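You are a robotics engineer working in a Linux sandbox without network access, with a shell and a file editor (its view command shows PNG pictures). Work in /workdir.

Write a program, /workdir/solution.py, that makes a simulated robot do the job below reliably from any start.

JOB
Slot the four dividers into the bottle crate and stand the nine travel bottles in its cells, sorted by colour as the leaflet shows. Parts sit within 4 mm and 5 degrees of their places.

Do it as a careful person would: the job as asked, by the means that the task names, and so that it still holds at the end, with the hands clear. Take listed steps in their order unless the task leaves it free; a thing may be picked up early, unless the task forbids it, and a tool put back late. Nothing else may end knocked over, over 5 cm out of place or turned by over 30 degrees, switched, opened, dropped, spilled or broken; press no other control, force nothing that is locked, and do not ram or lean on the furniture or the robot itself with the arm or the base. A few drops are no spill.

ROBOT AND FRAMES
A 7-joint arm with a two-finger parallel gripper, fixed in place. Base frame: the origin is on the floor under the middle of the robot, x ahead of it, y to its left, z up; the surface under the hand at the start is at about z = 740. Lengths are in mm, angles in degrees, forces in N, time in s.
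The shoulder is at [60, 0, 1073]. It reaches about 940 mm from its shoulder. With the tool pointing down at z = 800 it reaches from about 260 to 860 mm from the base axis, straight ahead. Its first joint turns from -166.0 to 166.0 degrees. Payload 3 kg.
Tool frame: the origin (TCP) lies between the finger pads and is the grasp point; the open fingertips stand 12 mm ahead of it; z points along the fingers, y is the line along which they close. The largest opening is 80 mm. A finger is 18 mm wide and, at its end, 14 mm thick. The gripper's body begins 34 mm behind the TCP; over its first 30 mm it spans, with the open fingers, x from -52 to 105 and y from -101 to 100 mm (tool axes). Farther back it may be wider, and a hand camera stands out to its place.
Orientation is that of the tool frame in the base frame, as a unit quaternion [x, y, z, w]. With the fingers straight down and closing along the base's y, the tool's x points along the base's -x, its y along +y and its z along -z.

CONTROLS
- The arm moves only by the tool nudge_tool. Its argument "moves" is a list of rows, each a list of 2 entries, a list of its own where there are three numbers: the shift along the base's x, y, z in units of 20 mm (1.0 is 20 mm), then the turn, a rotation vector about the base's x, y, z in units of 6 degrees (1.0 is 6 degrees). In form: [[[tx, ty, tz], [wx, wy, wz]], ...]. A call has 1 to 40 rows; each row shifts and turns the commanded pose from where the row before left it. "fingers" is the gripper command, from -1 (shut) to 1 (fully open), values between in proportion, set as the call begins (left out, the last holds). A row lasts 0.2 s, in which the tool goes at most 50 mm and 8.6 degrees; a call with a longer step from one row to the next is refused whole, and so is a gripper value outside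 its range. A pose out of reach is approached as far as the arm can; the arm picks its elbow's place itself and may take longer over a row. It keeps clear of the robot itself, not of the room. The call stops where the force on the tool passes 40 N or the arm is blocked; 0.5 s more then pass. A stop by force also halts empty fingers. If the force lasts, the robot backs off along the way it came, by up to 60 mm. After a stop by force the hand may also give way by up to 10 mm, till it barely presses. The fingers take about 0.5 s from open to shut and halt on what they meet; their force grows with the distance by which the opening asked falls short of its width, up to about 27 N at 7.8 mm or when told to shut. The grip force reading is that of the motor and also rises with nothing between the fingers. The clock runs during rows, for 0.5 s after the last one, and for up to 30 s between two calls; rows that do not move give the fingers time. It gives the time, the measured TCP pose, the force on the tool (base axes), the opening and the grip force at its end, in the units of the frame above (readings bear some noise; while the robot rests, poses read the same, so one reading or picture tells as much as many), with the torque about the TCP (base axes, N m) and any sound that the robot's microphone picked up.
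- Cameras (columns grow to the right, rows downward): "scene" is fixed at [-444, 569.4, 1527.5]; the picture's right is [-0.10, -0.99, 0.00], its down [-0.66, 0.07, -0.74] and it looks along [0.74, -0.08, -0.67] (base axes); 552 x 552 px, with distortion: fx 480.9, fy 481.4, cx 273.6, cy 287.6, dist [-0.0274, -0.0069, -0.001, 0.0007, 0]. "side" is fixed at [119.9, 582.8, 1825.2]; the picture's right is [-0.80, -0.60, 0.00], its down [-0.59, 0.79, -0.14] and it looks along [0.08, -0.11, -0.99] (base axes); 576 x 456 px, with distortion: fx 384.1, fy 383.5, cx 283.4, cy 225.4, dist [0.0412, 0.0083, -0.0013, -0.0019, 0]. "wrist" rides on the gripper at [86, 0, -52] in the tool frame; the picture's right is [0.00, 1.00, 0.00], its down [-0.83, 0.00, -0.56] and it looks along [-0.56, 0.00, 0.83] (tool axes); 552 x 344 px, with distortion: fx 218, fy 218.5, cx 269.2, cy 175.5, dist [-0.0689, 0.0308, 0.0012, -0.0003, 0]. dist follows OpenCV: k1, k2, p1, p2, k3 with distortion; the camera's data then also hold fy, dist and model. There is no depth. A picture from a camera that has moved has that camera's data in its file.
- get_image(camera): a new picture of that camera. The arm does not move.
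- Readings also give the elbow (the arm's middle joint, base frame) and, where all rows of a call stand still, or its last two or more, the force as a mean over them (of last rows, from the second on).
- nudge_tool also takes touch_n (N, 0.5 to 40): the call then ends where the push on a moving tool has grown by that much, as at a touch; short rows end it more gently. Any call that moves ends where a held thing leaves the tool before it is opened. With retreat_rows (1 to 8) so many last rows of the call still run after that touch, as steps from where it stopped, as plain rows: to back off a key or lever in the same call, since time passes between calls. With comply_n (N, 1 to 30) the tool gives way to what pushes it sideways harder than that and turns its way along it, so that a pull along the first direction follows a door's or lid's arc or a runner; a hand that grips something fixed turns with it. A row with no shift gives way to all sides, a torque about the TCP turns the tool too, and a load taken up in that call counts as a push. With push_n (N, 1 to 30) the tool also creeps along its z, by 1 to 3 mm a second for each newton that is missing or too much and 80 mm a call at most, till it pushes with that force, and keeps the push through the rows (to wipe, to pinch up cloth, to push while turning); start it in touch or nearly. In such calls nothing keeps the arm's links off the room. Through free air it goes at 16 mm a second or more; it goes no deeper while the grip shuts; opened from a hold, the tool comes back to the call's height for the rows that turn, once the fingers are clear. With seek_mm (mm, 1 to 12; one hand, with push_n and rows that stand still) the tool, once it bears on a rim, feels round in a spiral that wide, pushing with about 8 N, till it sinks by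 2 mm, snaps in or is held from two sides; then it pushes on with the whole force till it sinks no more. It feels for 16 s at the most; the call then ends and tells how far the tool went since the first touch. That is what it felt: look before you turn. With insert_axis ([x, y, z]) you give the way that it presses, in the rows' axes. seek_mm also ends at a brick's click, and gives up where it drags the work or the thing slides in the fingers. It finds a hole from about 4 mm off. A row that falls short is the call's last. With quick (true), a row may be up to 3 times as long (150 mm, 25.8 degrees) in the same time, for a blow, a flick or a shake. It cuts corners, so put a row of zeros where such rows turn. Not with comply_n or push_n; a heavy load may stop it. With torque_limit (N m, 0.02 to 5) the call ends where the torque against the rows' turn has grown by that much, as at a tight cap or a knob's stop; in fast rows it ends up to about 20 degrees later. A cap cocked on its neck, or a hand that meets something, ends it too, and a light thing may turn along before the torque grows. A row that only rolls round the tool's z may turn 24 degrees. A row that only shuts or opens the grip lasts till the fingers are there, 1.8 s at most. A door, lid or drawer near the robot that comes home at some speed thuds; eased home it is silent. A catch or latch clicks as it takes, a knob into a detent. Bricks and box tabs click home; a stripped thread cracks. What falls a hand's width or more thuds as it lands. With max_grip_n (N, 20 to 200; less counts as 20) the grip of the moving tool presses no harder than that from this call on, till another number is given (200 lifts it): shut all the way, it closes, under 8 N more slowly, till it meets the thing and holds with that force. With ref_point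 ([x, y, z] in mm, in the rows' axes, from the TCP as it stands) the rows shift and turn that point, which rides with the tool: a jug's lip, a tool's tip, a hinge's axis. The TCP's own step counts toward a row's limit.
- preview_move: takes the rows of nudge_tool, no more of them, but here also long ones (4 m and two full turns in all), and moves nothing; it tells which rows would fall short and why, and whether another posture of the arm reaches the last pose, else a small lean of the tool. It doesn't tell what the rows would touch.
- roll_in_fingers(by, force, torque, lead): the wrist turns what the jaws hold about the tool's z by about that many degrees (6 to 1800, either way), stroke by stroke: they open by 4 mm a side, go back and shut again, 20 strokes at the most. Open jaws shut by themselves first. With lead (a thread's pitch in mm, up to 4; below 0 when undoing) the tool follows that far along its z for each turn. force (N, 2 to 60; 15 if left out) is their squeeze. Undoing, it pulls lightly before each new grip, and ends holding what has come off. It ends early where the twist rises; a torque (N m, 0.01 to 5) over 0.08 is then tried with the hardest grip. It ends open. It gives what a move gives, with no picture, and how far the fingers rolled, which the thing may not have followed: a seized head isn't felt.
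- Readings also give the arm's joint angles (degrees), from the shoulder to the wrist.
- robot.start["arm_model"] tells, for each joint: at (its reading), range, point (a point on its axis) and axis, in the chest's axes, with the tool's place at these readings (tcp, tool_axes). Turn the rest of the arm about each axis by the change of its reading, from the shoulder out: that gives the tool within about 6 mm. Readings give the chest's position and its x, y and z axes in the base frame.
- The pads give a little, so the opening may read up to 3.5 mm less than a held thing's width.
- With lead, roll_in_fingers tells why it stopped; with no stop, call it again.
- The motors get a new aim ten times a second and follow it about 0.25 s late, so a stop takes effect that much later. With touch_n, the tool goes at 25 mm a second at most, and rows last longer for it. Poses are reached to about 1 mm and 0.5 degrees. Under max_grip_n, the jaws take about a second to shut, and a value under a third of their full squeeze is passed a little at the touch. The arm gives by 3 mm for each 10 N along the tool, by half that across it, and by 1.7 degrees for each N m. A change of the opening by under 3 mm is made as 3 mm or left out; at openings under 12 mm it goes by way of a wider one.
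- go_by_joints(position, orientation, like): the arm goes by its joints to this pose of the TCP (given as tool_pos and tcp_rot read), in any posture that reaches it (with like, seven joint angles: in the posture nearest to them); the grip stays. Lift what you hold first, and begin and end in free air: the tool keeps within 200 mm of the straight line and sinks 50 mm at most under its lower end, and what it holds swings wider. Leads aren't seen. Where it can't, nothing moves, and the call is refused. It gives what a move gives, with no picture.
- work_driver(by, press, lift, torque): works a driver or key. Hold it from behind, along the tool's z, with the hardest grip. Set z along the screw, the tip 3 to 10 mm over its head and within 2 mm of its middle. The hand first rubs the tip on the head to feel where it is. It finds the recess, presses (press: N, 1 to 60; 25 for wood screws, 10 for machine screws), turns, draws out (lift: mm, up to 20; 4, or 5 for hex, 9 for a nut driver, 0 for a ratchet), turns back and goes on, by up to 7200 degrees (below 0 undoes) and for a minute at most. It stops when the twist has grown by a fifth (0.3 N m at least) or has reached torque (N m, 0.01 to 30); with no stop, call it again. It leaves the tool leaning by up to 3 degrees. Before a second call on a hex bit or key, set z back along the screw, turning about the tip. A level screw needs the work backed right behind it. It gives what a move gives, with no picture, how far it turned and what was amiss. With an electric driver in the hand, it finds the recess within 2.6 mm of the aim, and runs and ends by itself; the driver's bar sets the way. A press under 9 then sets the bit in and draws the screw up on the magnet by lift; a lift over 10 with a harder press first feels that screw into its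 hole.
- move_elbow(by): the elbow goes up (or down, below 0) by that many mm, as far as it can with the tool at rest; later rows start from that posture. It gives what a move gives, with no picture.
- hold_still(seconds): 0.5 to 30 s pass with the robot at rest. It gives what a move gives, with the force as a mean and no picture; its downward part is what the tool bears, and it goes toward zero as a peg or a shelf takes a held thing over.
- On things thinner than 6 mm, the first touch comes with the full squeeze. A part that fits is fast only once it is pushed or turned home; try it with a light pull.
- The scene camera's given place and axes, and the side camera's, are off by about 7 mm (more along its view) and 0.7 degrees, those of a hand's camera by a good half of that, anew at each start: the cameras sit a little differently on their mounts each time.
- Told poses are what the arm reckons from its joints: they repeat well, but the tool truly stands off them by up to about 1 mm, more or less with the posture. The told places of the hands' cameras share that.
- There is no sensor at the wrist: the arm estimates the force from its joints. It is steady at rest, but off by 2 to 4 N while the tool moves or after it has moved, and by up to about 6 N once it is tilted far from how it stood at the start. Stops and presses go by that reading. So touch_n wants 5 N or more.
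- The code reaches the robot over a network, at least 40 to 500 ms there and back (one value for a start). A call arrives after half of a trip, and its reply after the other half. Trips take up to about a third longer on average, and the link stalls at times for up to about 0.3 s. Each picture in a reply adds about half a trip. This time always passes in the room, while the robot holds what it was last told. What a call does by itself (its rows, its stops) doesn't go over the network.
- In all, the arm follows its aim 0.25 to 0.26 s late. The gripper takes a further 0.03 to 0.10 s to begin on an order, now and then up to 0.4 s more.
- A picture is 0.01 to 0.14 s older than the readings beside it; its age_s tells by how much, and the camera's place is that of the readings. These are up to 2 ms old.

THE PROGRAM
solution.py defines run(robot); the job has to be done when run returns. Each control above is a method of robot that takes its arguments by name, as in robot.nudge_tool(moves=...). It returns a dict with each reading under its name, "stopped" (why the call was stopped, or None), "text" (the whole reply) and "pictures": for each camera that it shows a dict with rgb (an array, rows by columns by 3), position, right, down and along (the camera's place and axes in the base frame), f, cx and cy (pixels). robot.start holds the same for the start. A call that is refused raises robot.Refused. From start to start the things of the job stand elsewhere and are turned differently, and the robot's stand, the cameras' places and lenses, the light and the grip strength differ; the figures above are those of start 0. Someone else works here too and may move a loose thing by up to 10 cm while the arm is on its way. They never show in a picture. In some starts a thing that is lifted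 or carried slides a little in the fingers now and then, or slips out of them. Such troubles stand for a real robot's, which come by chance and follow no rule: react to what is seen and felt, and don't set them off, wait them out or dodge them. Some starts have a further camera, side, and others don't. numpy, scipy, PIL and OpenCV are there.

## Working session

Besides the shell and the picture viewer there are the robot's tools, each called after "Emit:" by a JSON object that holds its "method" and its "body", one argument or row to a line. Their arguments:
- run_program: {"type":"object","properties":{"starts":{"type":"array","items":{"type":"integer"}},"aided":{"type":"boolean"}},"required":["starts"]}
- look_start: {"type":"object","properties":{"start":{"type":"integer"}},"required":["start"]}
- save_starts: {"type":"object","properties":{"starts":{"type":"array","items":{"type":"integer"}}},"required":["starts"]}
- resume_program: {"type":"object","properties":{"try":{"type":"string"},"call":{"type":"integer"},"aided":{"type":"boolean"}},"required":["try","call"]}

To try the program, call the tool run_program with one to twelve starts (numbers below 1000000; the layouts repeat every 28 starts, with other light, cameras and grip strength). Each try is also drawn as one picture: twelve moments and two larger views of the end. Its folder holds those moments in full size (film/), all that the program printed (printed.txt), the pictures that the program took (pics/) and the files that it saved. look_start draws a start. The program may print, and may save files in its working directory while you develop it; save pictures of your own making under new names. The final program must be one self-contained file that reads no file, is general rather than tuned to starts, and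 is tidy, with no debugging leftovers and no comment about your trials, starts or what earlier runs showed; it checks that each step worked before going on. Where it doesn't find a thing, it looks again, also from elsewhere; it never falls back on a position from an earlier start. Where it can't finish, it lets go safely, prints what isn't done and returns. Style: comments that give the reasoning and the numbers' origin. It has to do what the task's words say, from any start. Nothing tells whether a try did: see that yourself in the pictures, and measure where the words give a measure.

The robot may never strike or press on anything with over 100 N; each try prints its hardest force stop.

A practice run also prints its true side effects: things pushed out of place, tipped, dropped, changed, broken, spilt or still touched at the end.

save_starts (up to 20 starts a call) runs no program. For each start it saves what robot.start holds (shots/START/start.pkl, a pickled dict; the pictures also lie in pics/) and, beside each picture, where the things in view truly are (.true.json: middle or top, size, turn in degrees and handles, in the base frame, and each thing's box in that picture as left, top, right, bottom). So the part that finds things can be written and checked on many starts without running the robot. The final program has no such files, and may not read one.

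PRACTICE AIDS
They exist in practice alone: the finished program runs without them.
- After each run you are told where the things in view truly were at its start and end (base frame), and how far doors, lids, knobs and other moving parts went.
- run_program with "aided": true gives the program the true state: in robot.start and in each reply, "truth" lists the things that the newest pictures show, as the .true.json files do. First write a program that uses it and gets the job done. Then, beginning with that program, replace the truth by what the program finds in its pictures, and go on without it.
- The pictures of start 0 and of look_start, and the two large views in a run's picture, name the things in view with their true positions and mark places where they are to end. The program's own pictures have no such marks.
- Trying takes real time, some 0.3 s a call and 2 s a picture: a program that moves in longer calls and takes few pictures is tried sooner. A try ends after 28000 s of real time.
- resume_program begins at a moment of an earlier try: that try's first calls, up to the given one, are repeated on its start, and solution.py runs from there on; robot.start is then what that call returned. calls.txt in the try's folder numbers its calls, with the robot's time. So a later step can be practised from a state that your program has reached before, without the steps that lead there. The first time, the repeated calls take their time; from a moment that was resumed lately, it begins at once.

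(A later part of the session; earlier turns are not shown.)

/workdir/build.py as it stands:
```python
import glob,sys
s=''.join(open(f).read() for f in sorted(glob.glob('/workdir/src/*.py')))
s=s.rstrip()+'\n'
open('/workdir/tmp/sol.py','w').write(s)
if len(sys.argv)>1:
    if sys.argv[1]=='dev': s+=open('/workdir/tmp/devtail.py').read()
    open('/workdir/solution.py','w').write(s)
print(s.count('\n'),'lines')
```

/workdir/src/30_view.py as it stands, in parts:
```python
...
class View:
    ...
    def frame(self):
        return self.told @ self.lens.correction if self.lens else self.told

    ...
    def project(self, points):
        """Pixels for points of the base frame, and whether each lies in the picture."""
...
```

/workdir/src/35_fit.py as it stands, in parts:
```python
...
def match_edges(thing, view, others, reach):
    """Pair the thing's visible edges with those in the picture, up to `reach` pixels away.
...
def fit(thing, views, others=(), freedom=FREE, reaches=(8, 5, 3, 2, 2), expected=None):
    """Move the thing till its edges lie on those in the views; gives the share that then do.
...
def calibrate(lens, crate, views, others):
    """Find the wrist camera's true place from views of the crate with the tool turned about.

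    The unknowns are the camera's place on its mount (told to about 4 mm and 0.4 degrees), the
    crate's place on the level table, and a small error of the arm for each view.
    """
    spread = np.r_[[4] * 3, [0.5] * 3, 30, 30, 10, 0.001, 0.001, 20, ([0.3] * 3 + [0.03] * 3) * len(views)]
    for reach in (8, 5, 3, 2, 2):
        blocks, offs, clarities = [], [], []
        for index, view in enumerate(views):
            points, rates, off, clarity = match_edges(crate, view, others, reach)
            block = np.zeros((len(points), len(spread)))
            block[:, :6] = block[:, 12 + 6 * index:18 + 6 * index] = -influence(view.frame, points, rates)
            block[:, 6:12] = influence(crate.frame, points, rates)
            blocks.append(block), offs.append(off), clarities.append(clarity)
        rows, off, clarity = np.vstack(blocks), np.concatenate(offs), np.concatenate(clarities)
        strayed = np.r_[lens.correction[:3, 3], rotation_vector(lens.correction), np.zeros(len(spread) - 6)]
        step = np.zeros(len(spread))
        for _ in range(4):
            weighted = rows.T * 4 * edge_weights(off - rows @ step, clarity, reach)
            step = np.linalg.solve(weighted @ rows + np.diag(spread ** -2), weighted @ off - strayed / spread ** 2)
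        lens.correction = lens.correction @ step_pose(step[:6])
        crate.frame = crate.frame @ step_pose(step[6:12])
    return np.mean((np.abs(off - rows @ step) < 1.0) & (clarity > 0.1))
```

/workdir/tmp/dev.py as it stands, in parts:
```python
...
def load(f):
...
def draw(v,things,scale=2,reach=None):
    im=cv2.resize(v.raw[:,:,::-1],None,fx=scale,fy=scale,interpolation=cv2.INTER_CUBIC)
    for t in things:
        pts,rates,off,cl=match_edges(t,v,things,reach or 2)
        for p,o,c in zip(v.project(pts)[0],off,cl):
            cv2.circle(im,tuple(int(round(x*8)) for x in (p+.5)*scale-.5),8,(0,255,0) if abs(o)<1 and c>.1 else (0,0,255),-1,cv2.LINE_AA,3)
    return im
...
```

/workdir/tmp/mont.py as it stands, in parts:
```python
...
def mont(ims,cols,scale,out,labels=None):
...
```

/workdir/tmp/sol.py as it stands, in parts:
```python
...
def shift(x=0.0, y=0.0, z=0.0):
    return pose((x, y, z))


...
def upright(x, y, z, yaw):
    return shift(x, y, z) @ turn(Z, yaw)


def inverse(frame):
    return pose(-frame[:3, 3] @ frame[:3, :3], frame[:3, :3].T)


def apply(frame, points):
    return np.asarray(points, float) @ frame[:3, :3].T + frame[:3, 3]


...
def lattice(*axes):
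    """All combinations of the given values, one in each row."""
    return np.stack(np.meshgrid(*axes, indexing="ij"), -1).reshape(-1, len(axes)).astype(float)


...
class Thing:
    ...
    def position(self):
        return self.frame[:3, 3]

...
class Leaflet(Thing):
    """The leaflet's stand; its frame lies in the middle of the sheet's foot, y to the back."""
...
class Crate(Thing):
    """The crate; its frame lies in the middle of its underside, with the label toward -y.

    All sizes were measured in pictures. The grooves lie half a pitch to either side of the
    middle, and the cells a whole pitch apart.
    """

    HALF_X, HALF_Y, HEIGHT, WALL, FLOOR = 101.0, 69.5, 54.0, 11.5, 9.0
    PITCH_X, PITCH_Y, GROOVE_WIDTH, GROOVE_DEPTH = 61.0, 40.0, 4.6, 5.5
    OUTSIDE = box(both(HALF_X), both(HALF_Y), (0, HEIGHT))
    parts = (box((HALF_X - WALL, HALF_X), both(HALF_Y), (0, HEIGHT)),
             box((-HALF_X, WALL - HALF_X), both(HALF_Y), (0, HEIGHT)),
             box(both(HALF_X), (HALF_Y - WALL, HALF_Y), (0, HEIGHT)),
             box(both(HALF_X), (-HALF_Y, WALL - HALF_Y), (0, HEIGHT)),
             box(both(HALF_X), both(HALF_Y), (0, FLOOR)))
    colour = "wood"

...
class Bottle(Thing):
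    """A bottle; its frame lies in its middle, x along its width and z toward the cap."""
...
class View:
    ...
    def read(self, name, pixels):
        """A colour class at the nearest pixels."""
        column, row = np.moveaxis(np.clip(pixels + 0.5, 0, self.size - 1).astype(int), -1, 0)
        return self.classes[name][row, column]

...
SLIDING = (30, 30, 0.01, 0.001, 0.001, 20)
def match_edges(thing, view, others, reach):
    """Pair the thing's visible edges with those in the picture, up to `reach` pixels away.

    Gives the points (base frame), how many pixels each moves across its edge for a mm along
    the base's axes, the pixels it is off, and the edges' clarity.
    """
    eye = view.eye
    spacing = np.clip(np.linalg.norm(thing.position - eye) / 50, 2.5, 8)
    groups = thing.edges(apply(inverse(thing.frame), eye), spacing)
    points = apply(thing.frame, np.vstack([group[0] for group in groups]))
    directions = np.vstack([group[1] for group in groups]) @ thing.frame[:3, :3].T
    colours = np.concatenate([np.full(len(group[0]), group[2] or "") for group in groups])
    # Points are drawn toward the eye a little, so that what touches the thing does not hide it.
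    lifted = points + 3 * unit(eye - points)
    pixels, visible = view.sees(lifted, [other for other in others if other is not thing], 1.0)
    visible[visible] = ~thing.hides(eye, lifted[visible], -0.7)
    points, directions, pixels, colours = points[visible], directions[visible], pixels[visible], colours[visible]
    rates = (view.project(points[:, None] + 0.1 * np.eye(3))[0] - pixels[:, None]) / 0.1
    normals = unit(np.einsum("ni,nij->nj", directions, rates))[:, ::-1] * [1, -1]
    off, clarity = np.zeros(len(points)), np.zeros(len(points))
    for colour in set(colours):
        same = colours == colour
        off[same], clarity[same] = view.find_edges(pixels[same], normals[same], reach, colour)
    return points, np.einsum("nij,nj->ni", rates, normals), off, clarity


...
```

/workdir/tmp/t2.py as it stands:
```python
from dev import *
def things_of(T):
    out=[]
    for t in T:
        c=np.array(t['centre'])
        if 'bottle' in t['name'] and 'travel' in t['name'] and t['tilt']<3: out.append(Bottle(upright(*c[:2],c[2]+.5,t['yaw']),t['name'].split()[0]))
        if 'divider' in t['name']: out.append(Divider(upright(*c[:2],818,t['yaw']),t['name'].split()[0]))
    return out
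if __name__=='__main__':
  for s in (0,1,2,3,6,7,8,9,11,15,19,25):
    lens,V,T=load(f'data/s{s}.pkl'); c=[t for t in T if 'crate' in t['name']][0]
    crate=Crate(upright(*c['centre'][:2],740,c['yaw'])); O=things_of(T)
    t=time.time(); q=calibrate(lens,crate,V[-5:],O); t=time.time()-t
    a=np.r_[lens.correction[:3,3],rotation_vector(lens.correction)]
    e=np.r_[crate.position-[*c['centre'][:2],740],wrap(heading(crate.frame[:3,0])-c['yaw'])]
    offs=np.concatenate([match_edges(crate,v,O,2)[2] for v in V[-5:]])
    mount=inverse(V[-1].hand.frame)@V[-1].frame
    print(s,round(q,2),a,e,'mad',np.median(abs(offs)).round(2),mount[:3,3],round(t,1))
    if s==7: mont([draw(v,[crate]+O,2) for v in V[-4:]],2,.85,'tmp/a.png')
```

View /workdir/tmp/a.png

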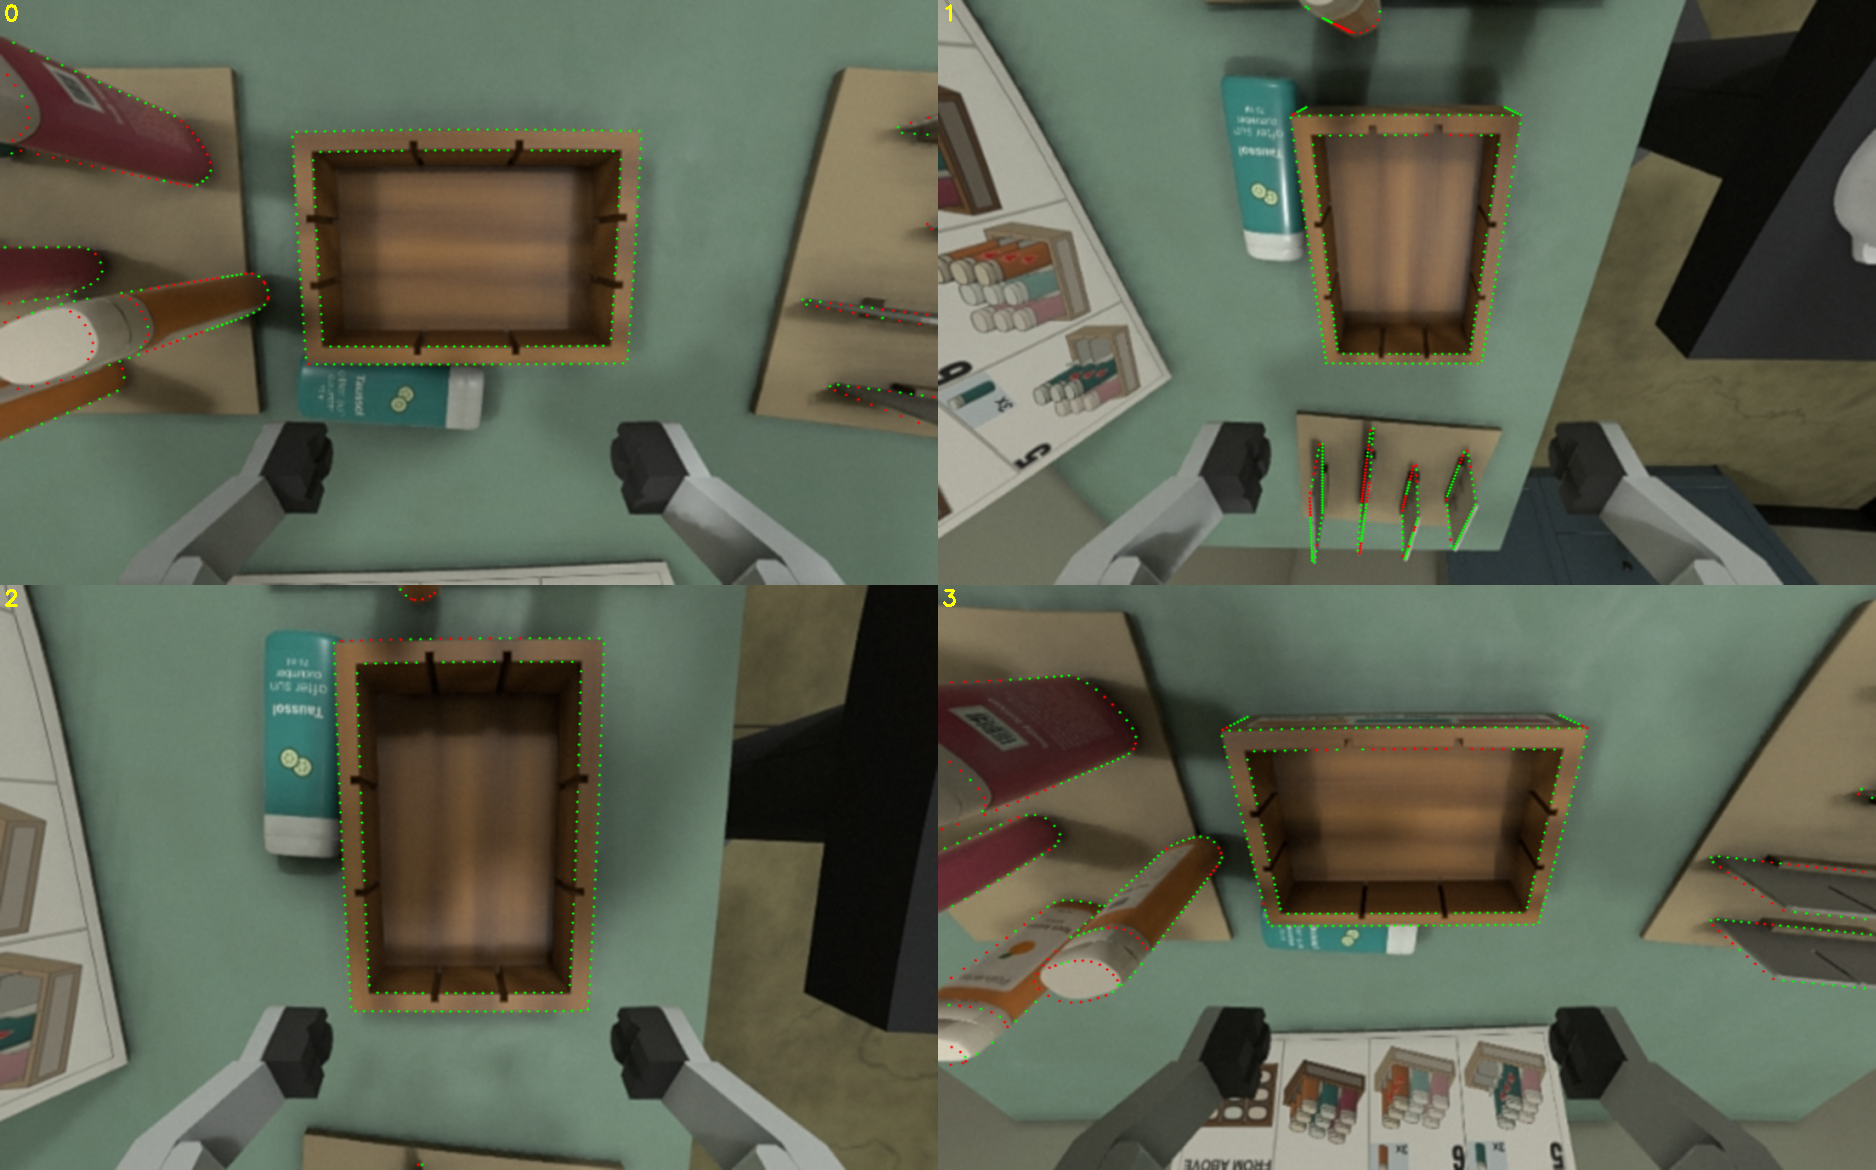

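```bash
cd /workdir; sed -i 's/    for reach in (8, 5, 3, 2, 2):/    for reach in (12, 8, 5, 5, 3, 2, 2):/' src/35_fit.py; python3 build.py; cat > tmp/t3.py <<'E'
from dev import *
from t2 import things_of
D=[]
for s in (0,1,2,6,7,8,9,11,15,19,25):
    lens,V,T=load(f'data/s{s}.pkl'); c=[t for t in T if 'crate' in t['name']][0]
    crate=Crate(upright(*c['centre'][:2],740,c['yaw'])); O=things_of(T)
    fit(crate,V[:-5],O,(30,30,10,.001,.001,20))
    q=calibrate(lens,crate,V[-5:],O); D.append((s,lens,V,crate,O)); print(s,round(q,2),end='; ')
G={}
acc=0;n=0
for s,lens,V,crate,O in D:
    for v in V[-5:]:
        p,r,off,cl=match_edges(crate,v,O,2); l=apply(inverse(crate.frame),p); rl=r@crate.frame[:3,:3]
        for name,ax,val in(('ox',0,101),('oy',1,69.5),('ix',0,101-Crate.WALL),('iy',1,69.5-Crate.WALL)):
            m=(abs(abs(l[:,ax])-val)<.01)&(l[:,2]>53.9)&(cl>.2)&(abs(rl[:,ax])>.5)
            G.setdefault(name,[]).extend(off[m]/rl[m,ax]*np.sign(l[m,ax]))
        g=lattice(np.arange(-110,110,.1),np.arange(-80,80,.1),[54]); uv,ok=v.project(apply(crate.frame,g))
        im=cv2.remap(v.raw.astype(np.float32),uv.reshape(2200,1600,2).astype(np.float32),None,cv2.INTER_CUBIC); acc=acc+im; n+=1
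print({k:np.median(x).round(2) for k,x in G.items()})
im=(acc/n).mean(2)
def prof(line,x0):
    d=np.gradient(ndimage.gaussian_filter1d(line,3)); from scipy.signal import find_peaks
    pk=find_peaks(abs(d),height=abs(d).max()*.3)[0]; return [(round(x0+i*.1,1),int(np.sign(d[i]))) for i in pk]
for x in(-92.5,92.5): i=int((x+110)*10); print('y along x=',x,prof(im[i-10:i+10].mean(0),-80))
for y in(-61,61): i=int((y+80)*10); print('x along y=',y,prof(im[:,i-10:i+10].mean(1),-110))
for y in(-20,20): i=int((y+80)*10); print('x along y=',y,prof(im[:,i-10:i+10].mean(1),-110))
for x in(-30.5,30.5): i=int((x+110)*10); print('y along x=',x,prof(im[i-10:i+10].mean(0),-80))
# fingers in plane x=9 of the tool
o=[]
for s,lens,V,crate,O in D:
    v=V[-4]; mount=np.mean([inverse(w.hand.frame)@w.frame for w in V],0); tool=v.frame@inverse(mount)
    g=lattice([9],np.arange(-70,70,.2),np.arange(-15,20,.2)); uv,ok=v.project(apply(tool,g))
    im=cv2.remap(v.raw.astype(np.float32),uv.reshape(700,175,2).astype(np.float32),None,cv2.INTER_CUBIC).transpose(1,0,2)
    gm=im.mean(2); 
    def pk(line,x0,lo,hi):
        d=abs(np.gradient(ndimage.gaussian_filter1d(line,1.5))); a,b=int((lo-x0)*5),int((hi-x0)*5); return round(x0+(a+np.argmax(d[a:b]))*.2,1)
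    row=gm[95:120].mean(0)
    print(s,v.hand.opening,'pad/finger',pk(row,-70,-52,-46),pk(row,-70,46,52),'tip',pk(gm[:,115:135].mean(1),-15,8,16),pk(gm[:,565:585].mean(1),-15,8,16))
    o.append(np.clip(im*1.5,0,255)[:,:,::-1].astype(np.uint8))
mont(o[:4],2,1.3,'tmp/a.png')
E
python3 tmp/t3.py
```

```text
571 lines
0 0.97; 1 0.97; 2 0.95; 6 0.97; 7 0.79; 8 0.97; 9 0.96; 11 0.98; 15 0.97; 19 0.97; 25 0.92; {'ox': np.float64(-0.29), 'oy': np.float64(-0.27), 'ix': np.float64(0.37), 'iy': np.float64(0.45)}
y along x= -92.5 [(np.float64(-22.3), -1), (np.float64(-17.9), 1), (np.float64(17.7), -1), (np.float64(22.0), 1)]
y along x= 92.5 [(np.float64(-22.3), -1), (np.float64(-17.8), 1), (np.float64(17.7), -1), (np.float64(22.1), 1)]
x along y= -61 [(np.float64(-32.5), -1), (np.float64(-28.1), 1), (np.float64(28.4), -1), (np.float64(33.0), 1), (np.float64(100.7), -1)]
x along y= 61 [(np.float64(-32.3), -1), (np.float64(-28.2), 1), (np.float64(28.5), -1), (np.float64(32.7), 1)]
x along y= -20 [(np.float64(-100.5), 1), (np.float64(-94.7), -1), (np.float64(94.9), 1)]
x along y= 20 [(np.float64(-94.8), -1), (np.float64(94.9), 1), (np.float64(100.7), -1)]
y along x= -30.5 [(np.float64(-63.6), -1), (np.float64(63.3), 1)]
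y along x= 30.5 [(np.float64(-63.5), -1), (np.float64(63.2), 1)]
0 79.9 pad/finger -48.8 50.4 tip 10.2 10.0
1 80.0 pad/finger -49.8 49.4 tip 15.8 9.4
2 80.0 pad/finger -48.8 48.6 tip 9.8 9.4
6 80.0 pad/finger -50.2 48.4 tip 9.4 9.2
7 80.0 pad/finger -48.4 51.8 tip 10.2 14.8
8 79.9 pad/finger -48.8 50.0 tip 9.6 9.0
9 80.0 pad/finger -50.4 48.6 tip 10.6 9.8
11 80.2 pad/finger -48.8 49.8 tip 9.4 9.4
15 80.2 pad/finger -50.4 49.0 tip 15.0 9.6
19 79.9 pad/finger -48.6 49.4 tip 10.0 9.4
25 80.1 pad/finger -49.2 48.8 tip 8.6 8.0
```

View /workdir/tmp/a.png

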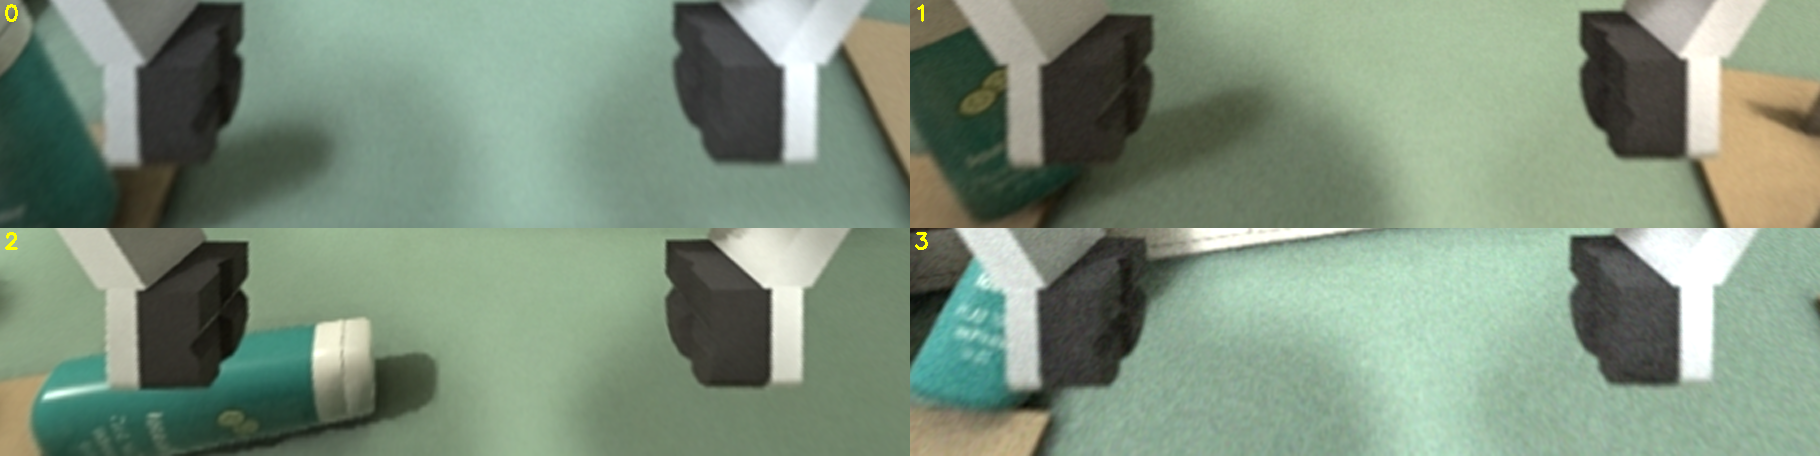

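```bash
cd /workdir; python3 - <<'E'
s=open('src/20_shapes.py').read()
s=s.replace("101.0, 69.5, 54.0, 11.5, 9.0","100.8, 69.3, 54.0, 10.8, 9.0").replace("PITCH_X, PITCH_Y, GROOVE_WIDTH, GROOVE_DEPTH = 61.0, 40.0, 4.6, 5.5","PITCH_X, PITCH_Y, GROOVE_WIDTH = 61.0, 40.0, 4.4")
open('src/20_shapes.py','w').write(s)
s=open('src/35_fit.py').read()
s=s.replace("""    points = apply(thing.frame, np.vstack([group[0] for group in groups]))
""","""    if reach > 5:   # from afar, edges with no colour to tell them by are too easily mixed up
        groups = [group for group in groups if group[2]]
    points = apply(thing.frame, np.vstack([group[0] for group in groups]))
""").replace("(12, 8, 5, 5, 3, 2, 2)","(14, 10, 6, 4, 3, 2, 2)")
open('src/35_fit.py','w').write(s)
E
python3 build.py; cat > tmp/t4.py <<'E'
from dev import *
import sol
from t2 import things_of
from scipy.optimize import minimize
D=[]
for s in (0,1,2,3,6,7,8,9,11,15,19,25):
    lens,V,T=load(f'data/s{s}.pkl'); c=[t for t in T if 'crate' in t['name']][0]
    crate=Crate(upright(*c['centre'][:2],740,c['yaw'])); O=things_of(T)
    fit(crate,V[:-5],O,(30,30,10,.001,.001,20))
    q=calibrate(lens,crate,V[-5:],O); D.append((s,lens,V,crate,O,T)); print(s,round(q,2),crate.position[2].round(1),end='; ')
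print()
def setp(p):
    n,sb,sh,s1,z1,s2,top,w,t=p
    def oblong(scale,z,count=32):
        a=np.arange(count)*2*np.pi/count; x,y=np.cos(a),np.sin(a); k=scale/(abs(x)**n+abs(y)**n)**(1/n)
        return np.c_[w*x*k,t*y*k,np.full(count,z)]
    sol.oblong=oblong; Bottle.SHOULDER=sh
    Bottle.PROFILE=((sb,-66.5),(1,-62.5),(1,sh),(s1,z1),(s2,top)); Bottle.SKIN=np.vstack([oblong(*r) for r in Bottle.PROFILE])
p=np.array([2.8,.92,44.5,.98,56.5,.88,66.5,26,15]); st=np.array([.15,.03,.5,.015,2,.015,.3,.2,.2])
B=[(b,[v for v in V if np.linalg.norm(v.eye-b.position)<330],O+[crate]) for s,l,V,crate,O,T in D[::2] for b in O if isinstance(b,Bottle)]
B=[x for x in B if len(x[1])>2][::2]
def cost(p):
    setp(p); c=[]
    for b,vs,O in B:
        for v in vs:
            _,_,off,cl=match_edges(b,v,O,2); c.append((cl*np.exp(-off**2/.6)))
    return -np.concatenate(c).mean()
for it in range(4):
    setp(p)
    for b,vs,O in B: fit(b,vs,O,SLIDING,(3,2))
    c0=cost(p)
    for k in range(len(p)):
        for sg in(1,-1):
            imp=False
            while True:
                q=p.copy(); q[k]+=sg*st[k]; c=cost(q)
                if c<c0: p,c0,imp=q,c,True
                else: break
            if imp: break
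    print(p,c0); st*=.7
setp(p)
ims=[]
for s,lens,V,crate,O,T in D:
    L=[t for t in T if 'leaf' in t['name']]
    if L and len(ims)<4:
        t=L[0]; lf=Leaflet(upright(*t['centre'][:2],740,t['yaw'])@shift(0,-96.5,0)); ims.append(draw(V[len(V)-8],[lf],1.6))
mont(ims,2,1,'tmp/a.png')
E
python3 tmp/t4.py
```

```text
573 lines
0 0.98 739.7; 1 0.98 740.0; 2 0.98 738.8; 3 0.9 739.5; 6 0.99 739.8; 7 0.99 739.3; 8 0.98 739.8; 9 0.99 739.2; 11 0.99 739.8; 15 0.99 739.5; 19 0.99 739.4; 25 0.99 740.2; 
[ 2.8   0.86 43.5   0.96 58.5   0.88 66.5  25.8  14.8 ] -0.3413163862459081
[ 2.8   0.82 43.15  0.96 58.5   0.89 66.5  25.66 14.66] -0.3744340748921545
[ 2.73  0.82 42.91  0.97 58.5   0.89 66.21 25.46 14.56] -0.4012795661672625
[ 2.73  0.85 42.73  0.97 58.5   0.89 66.21 25.4  14.56] -0.42021114685889127
```

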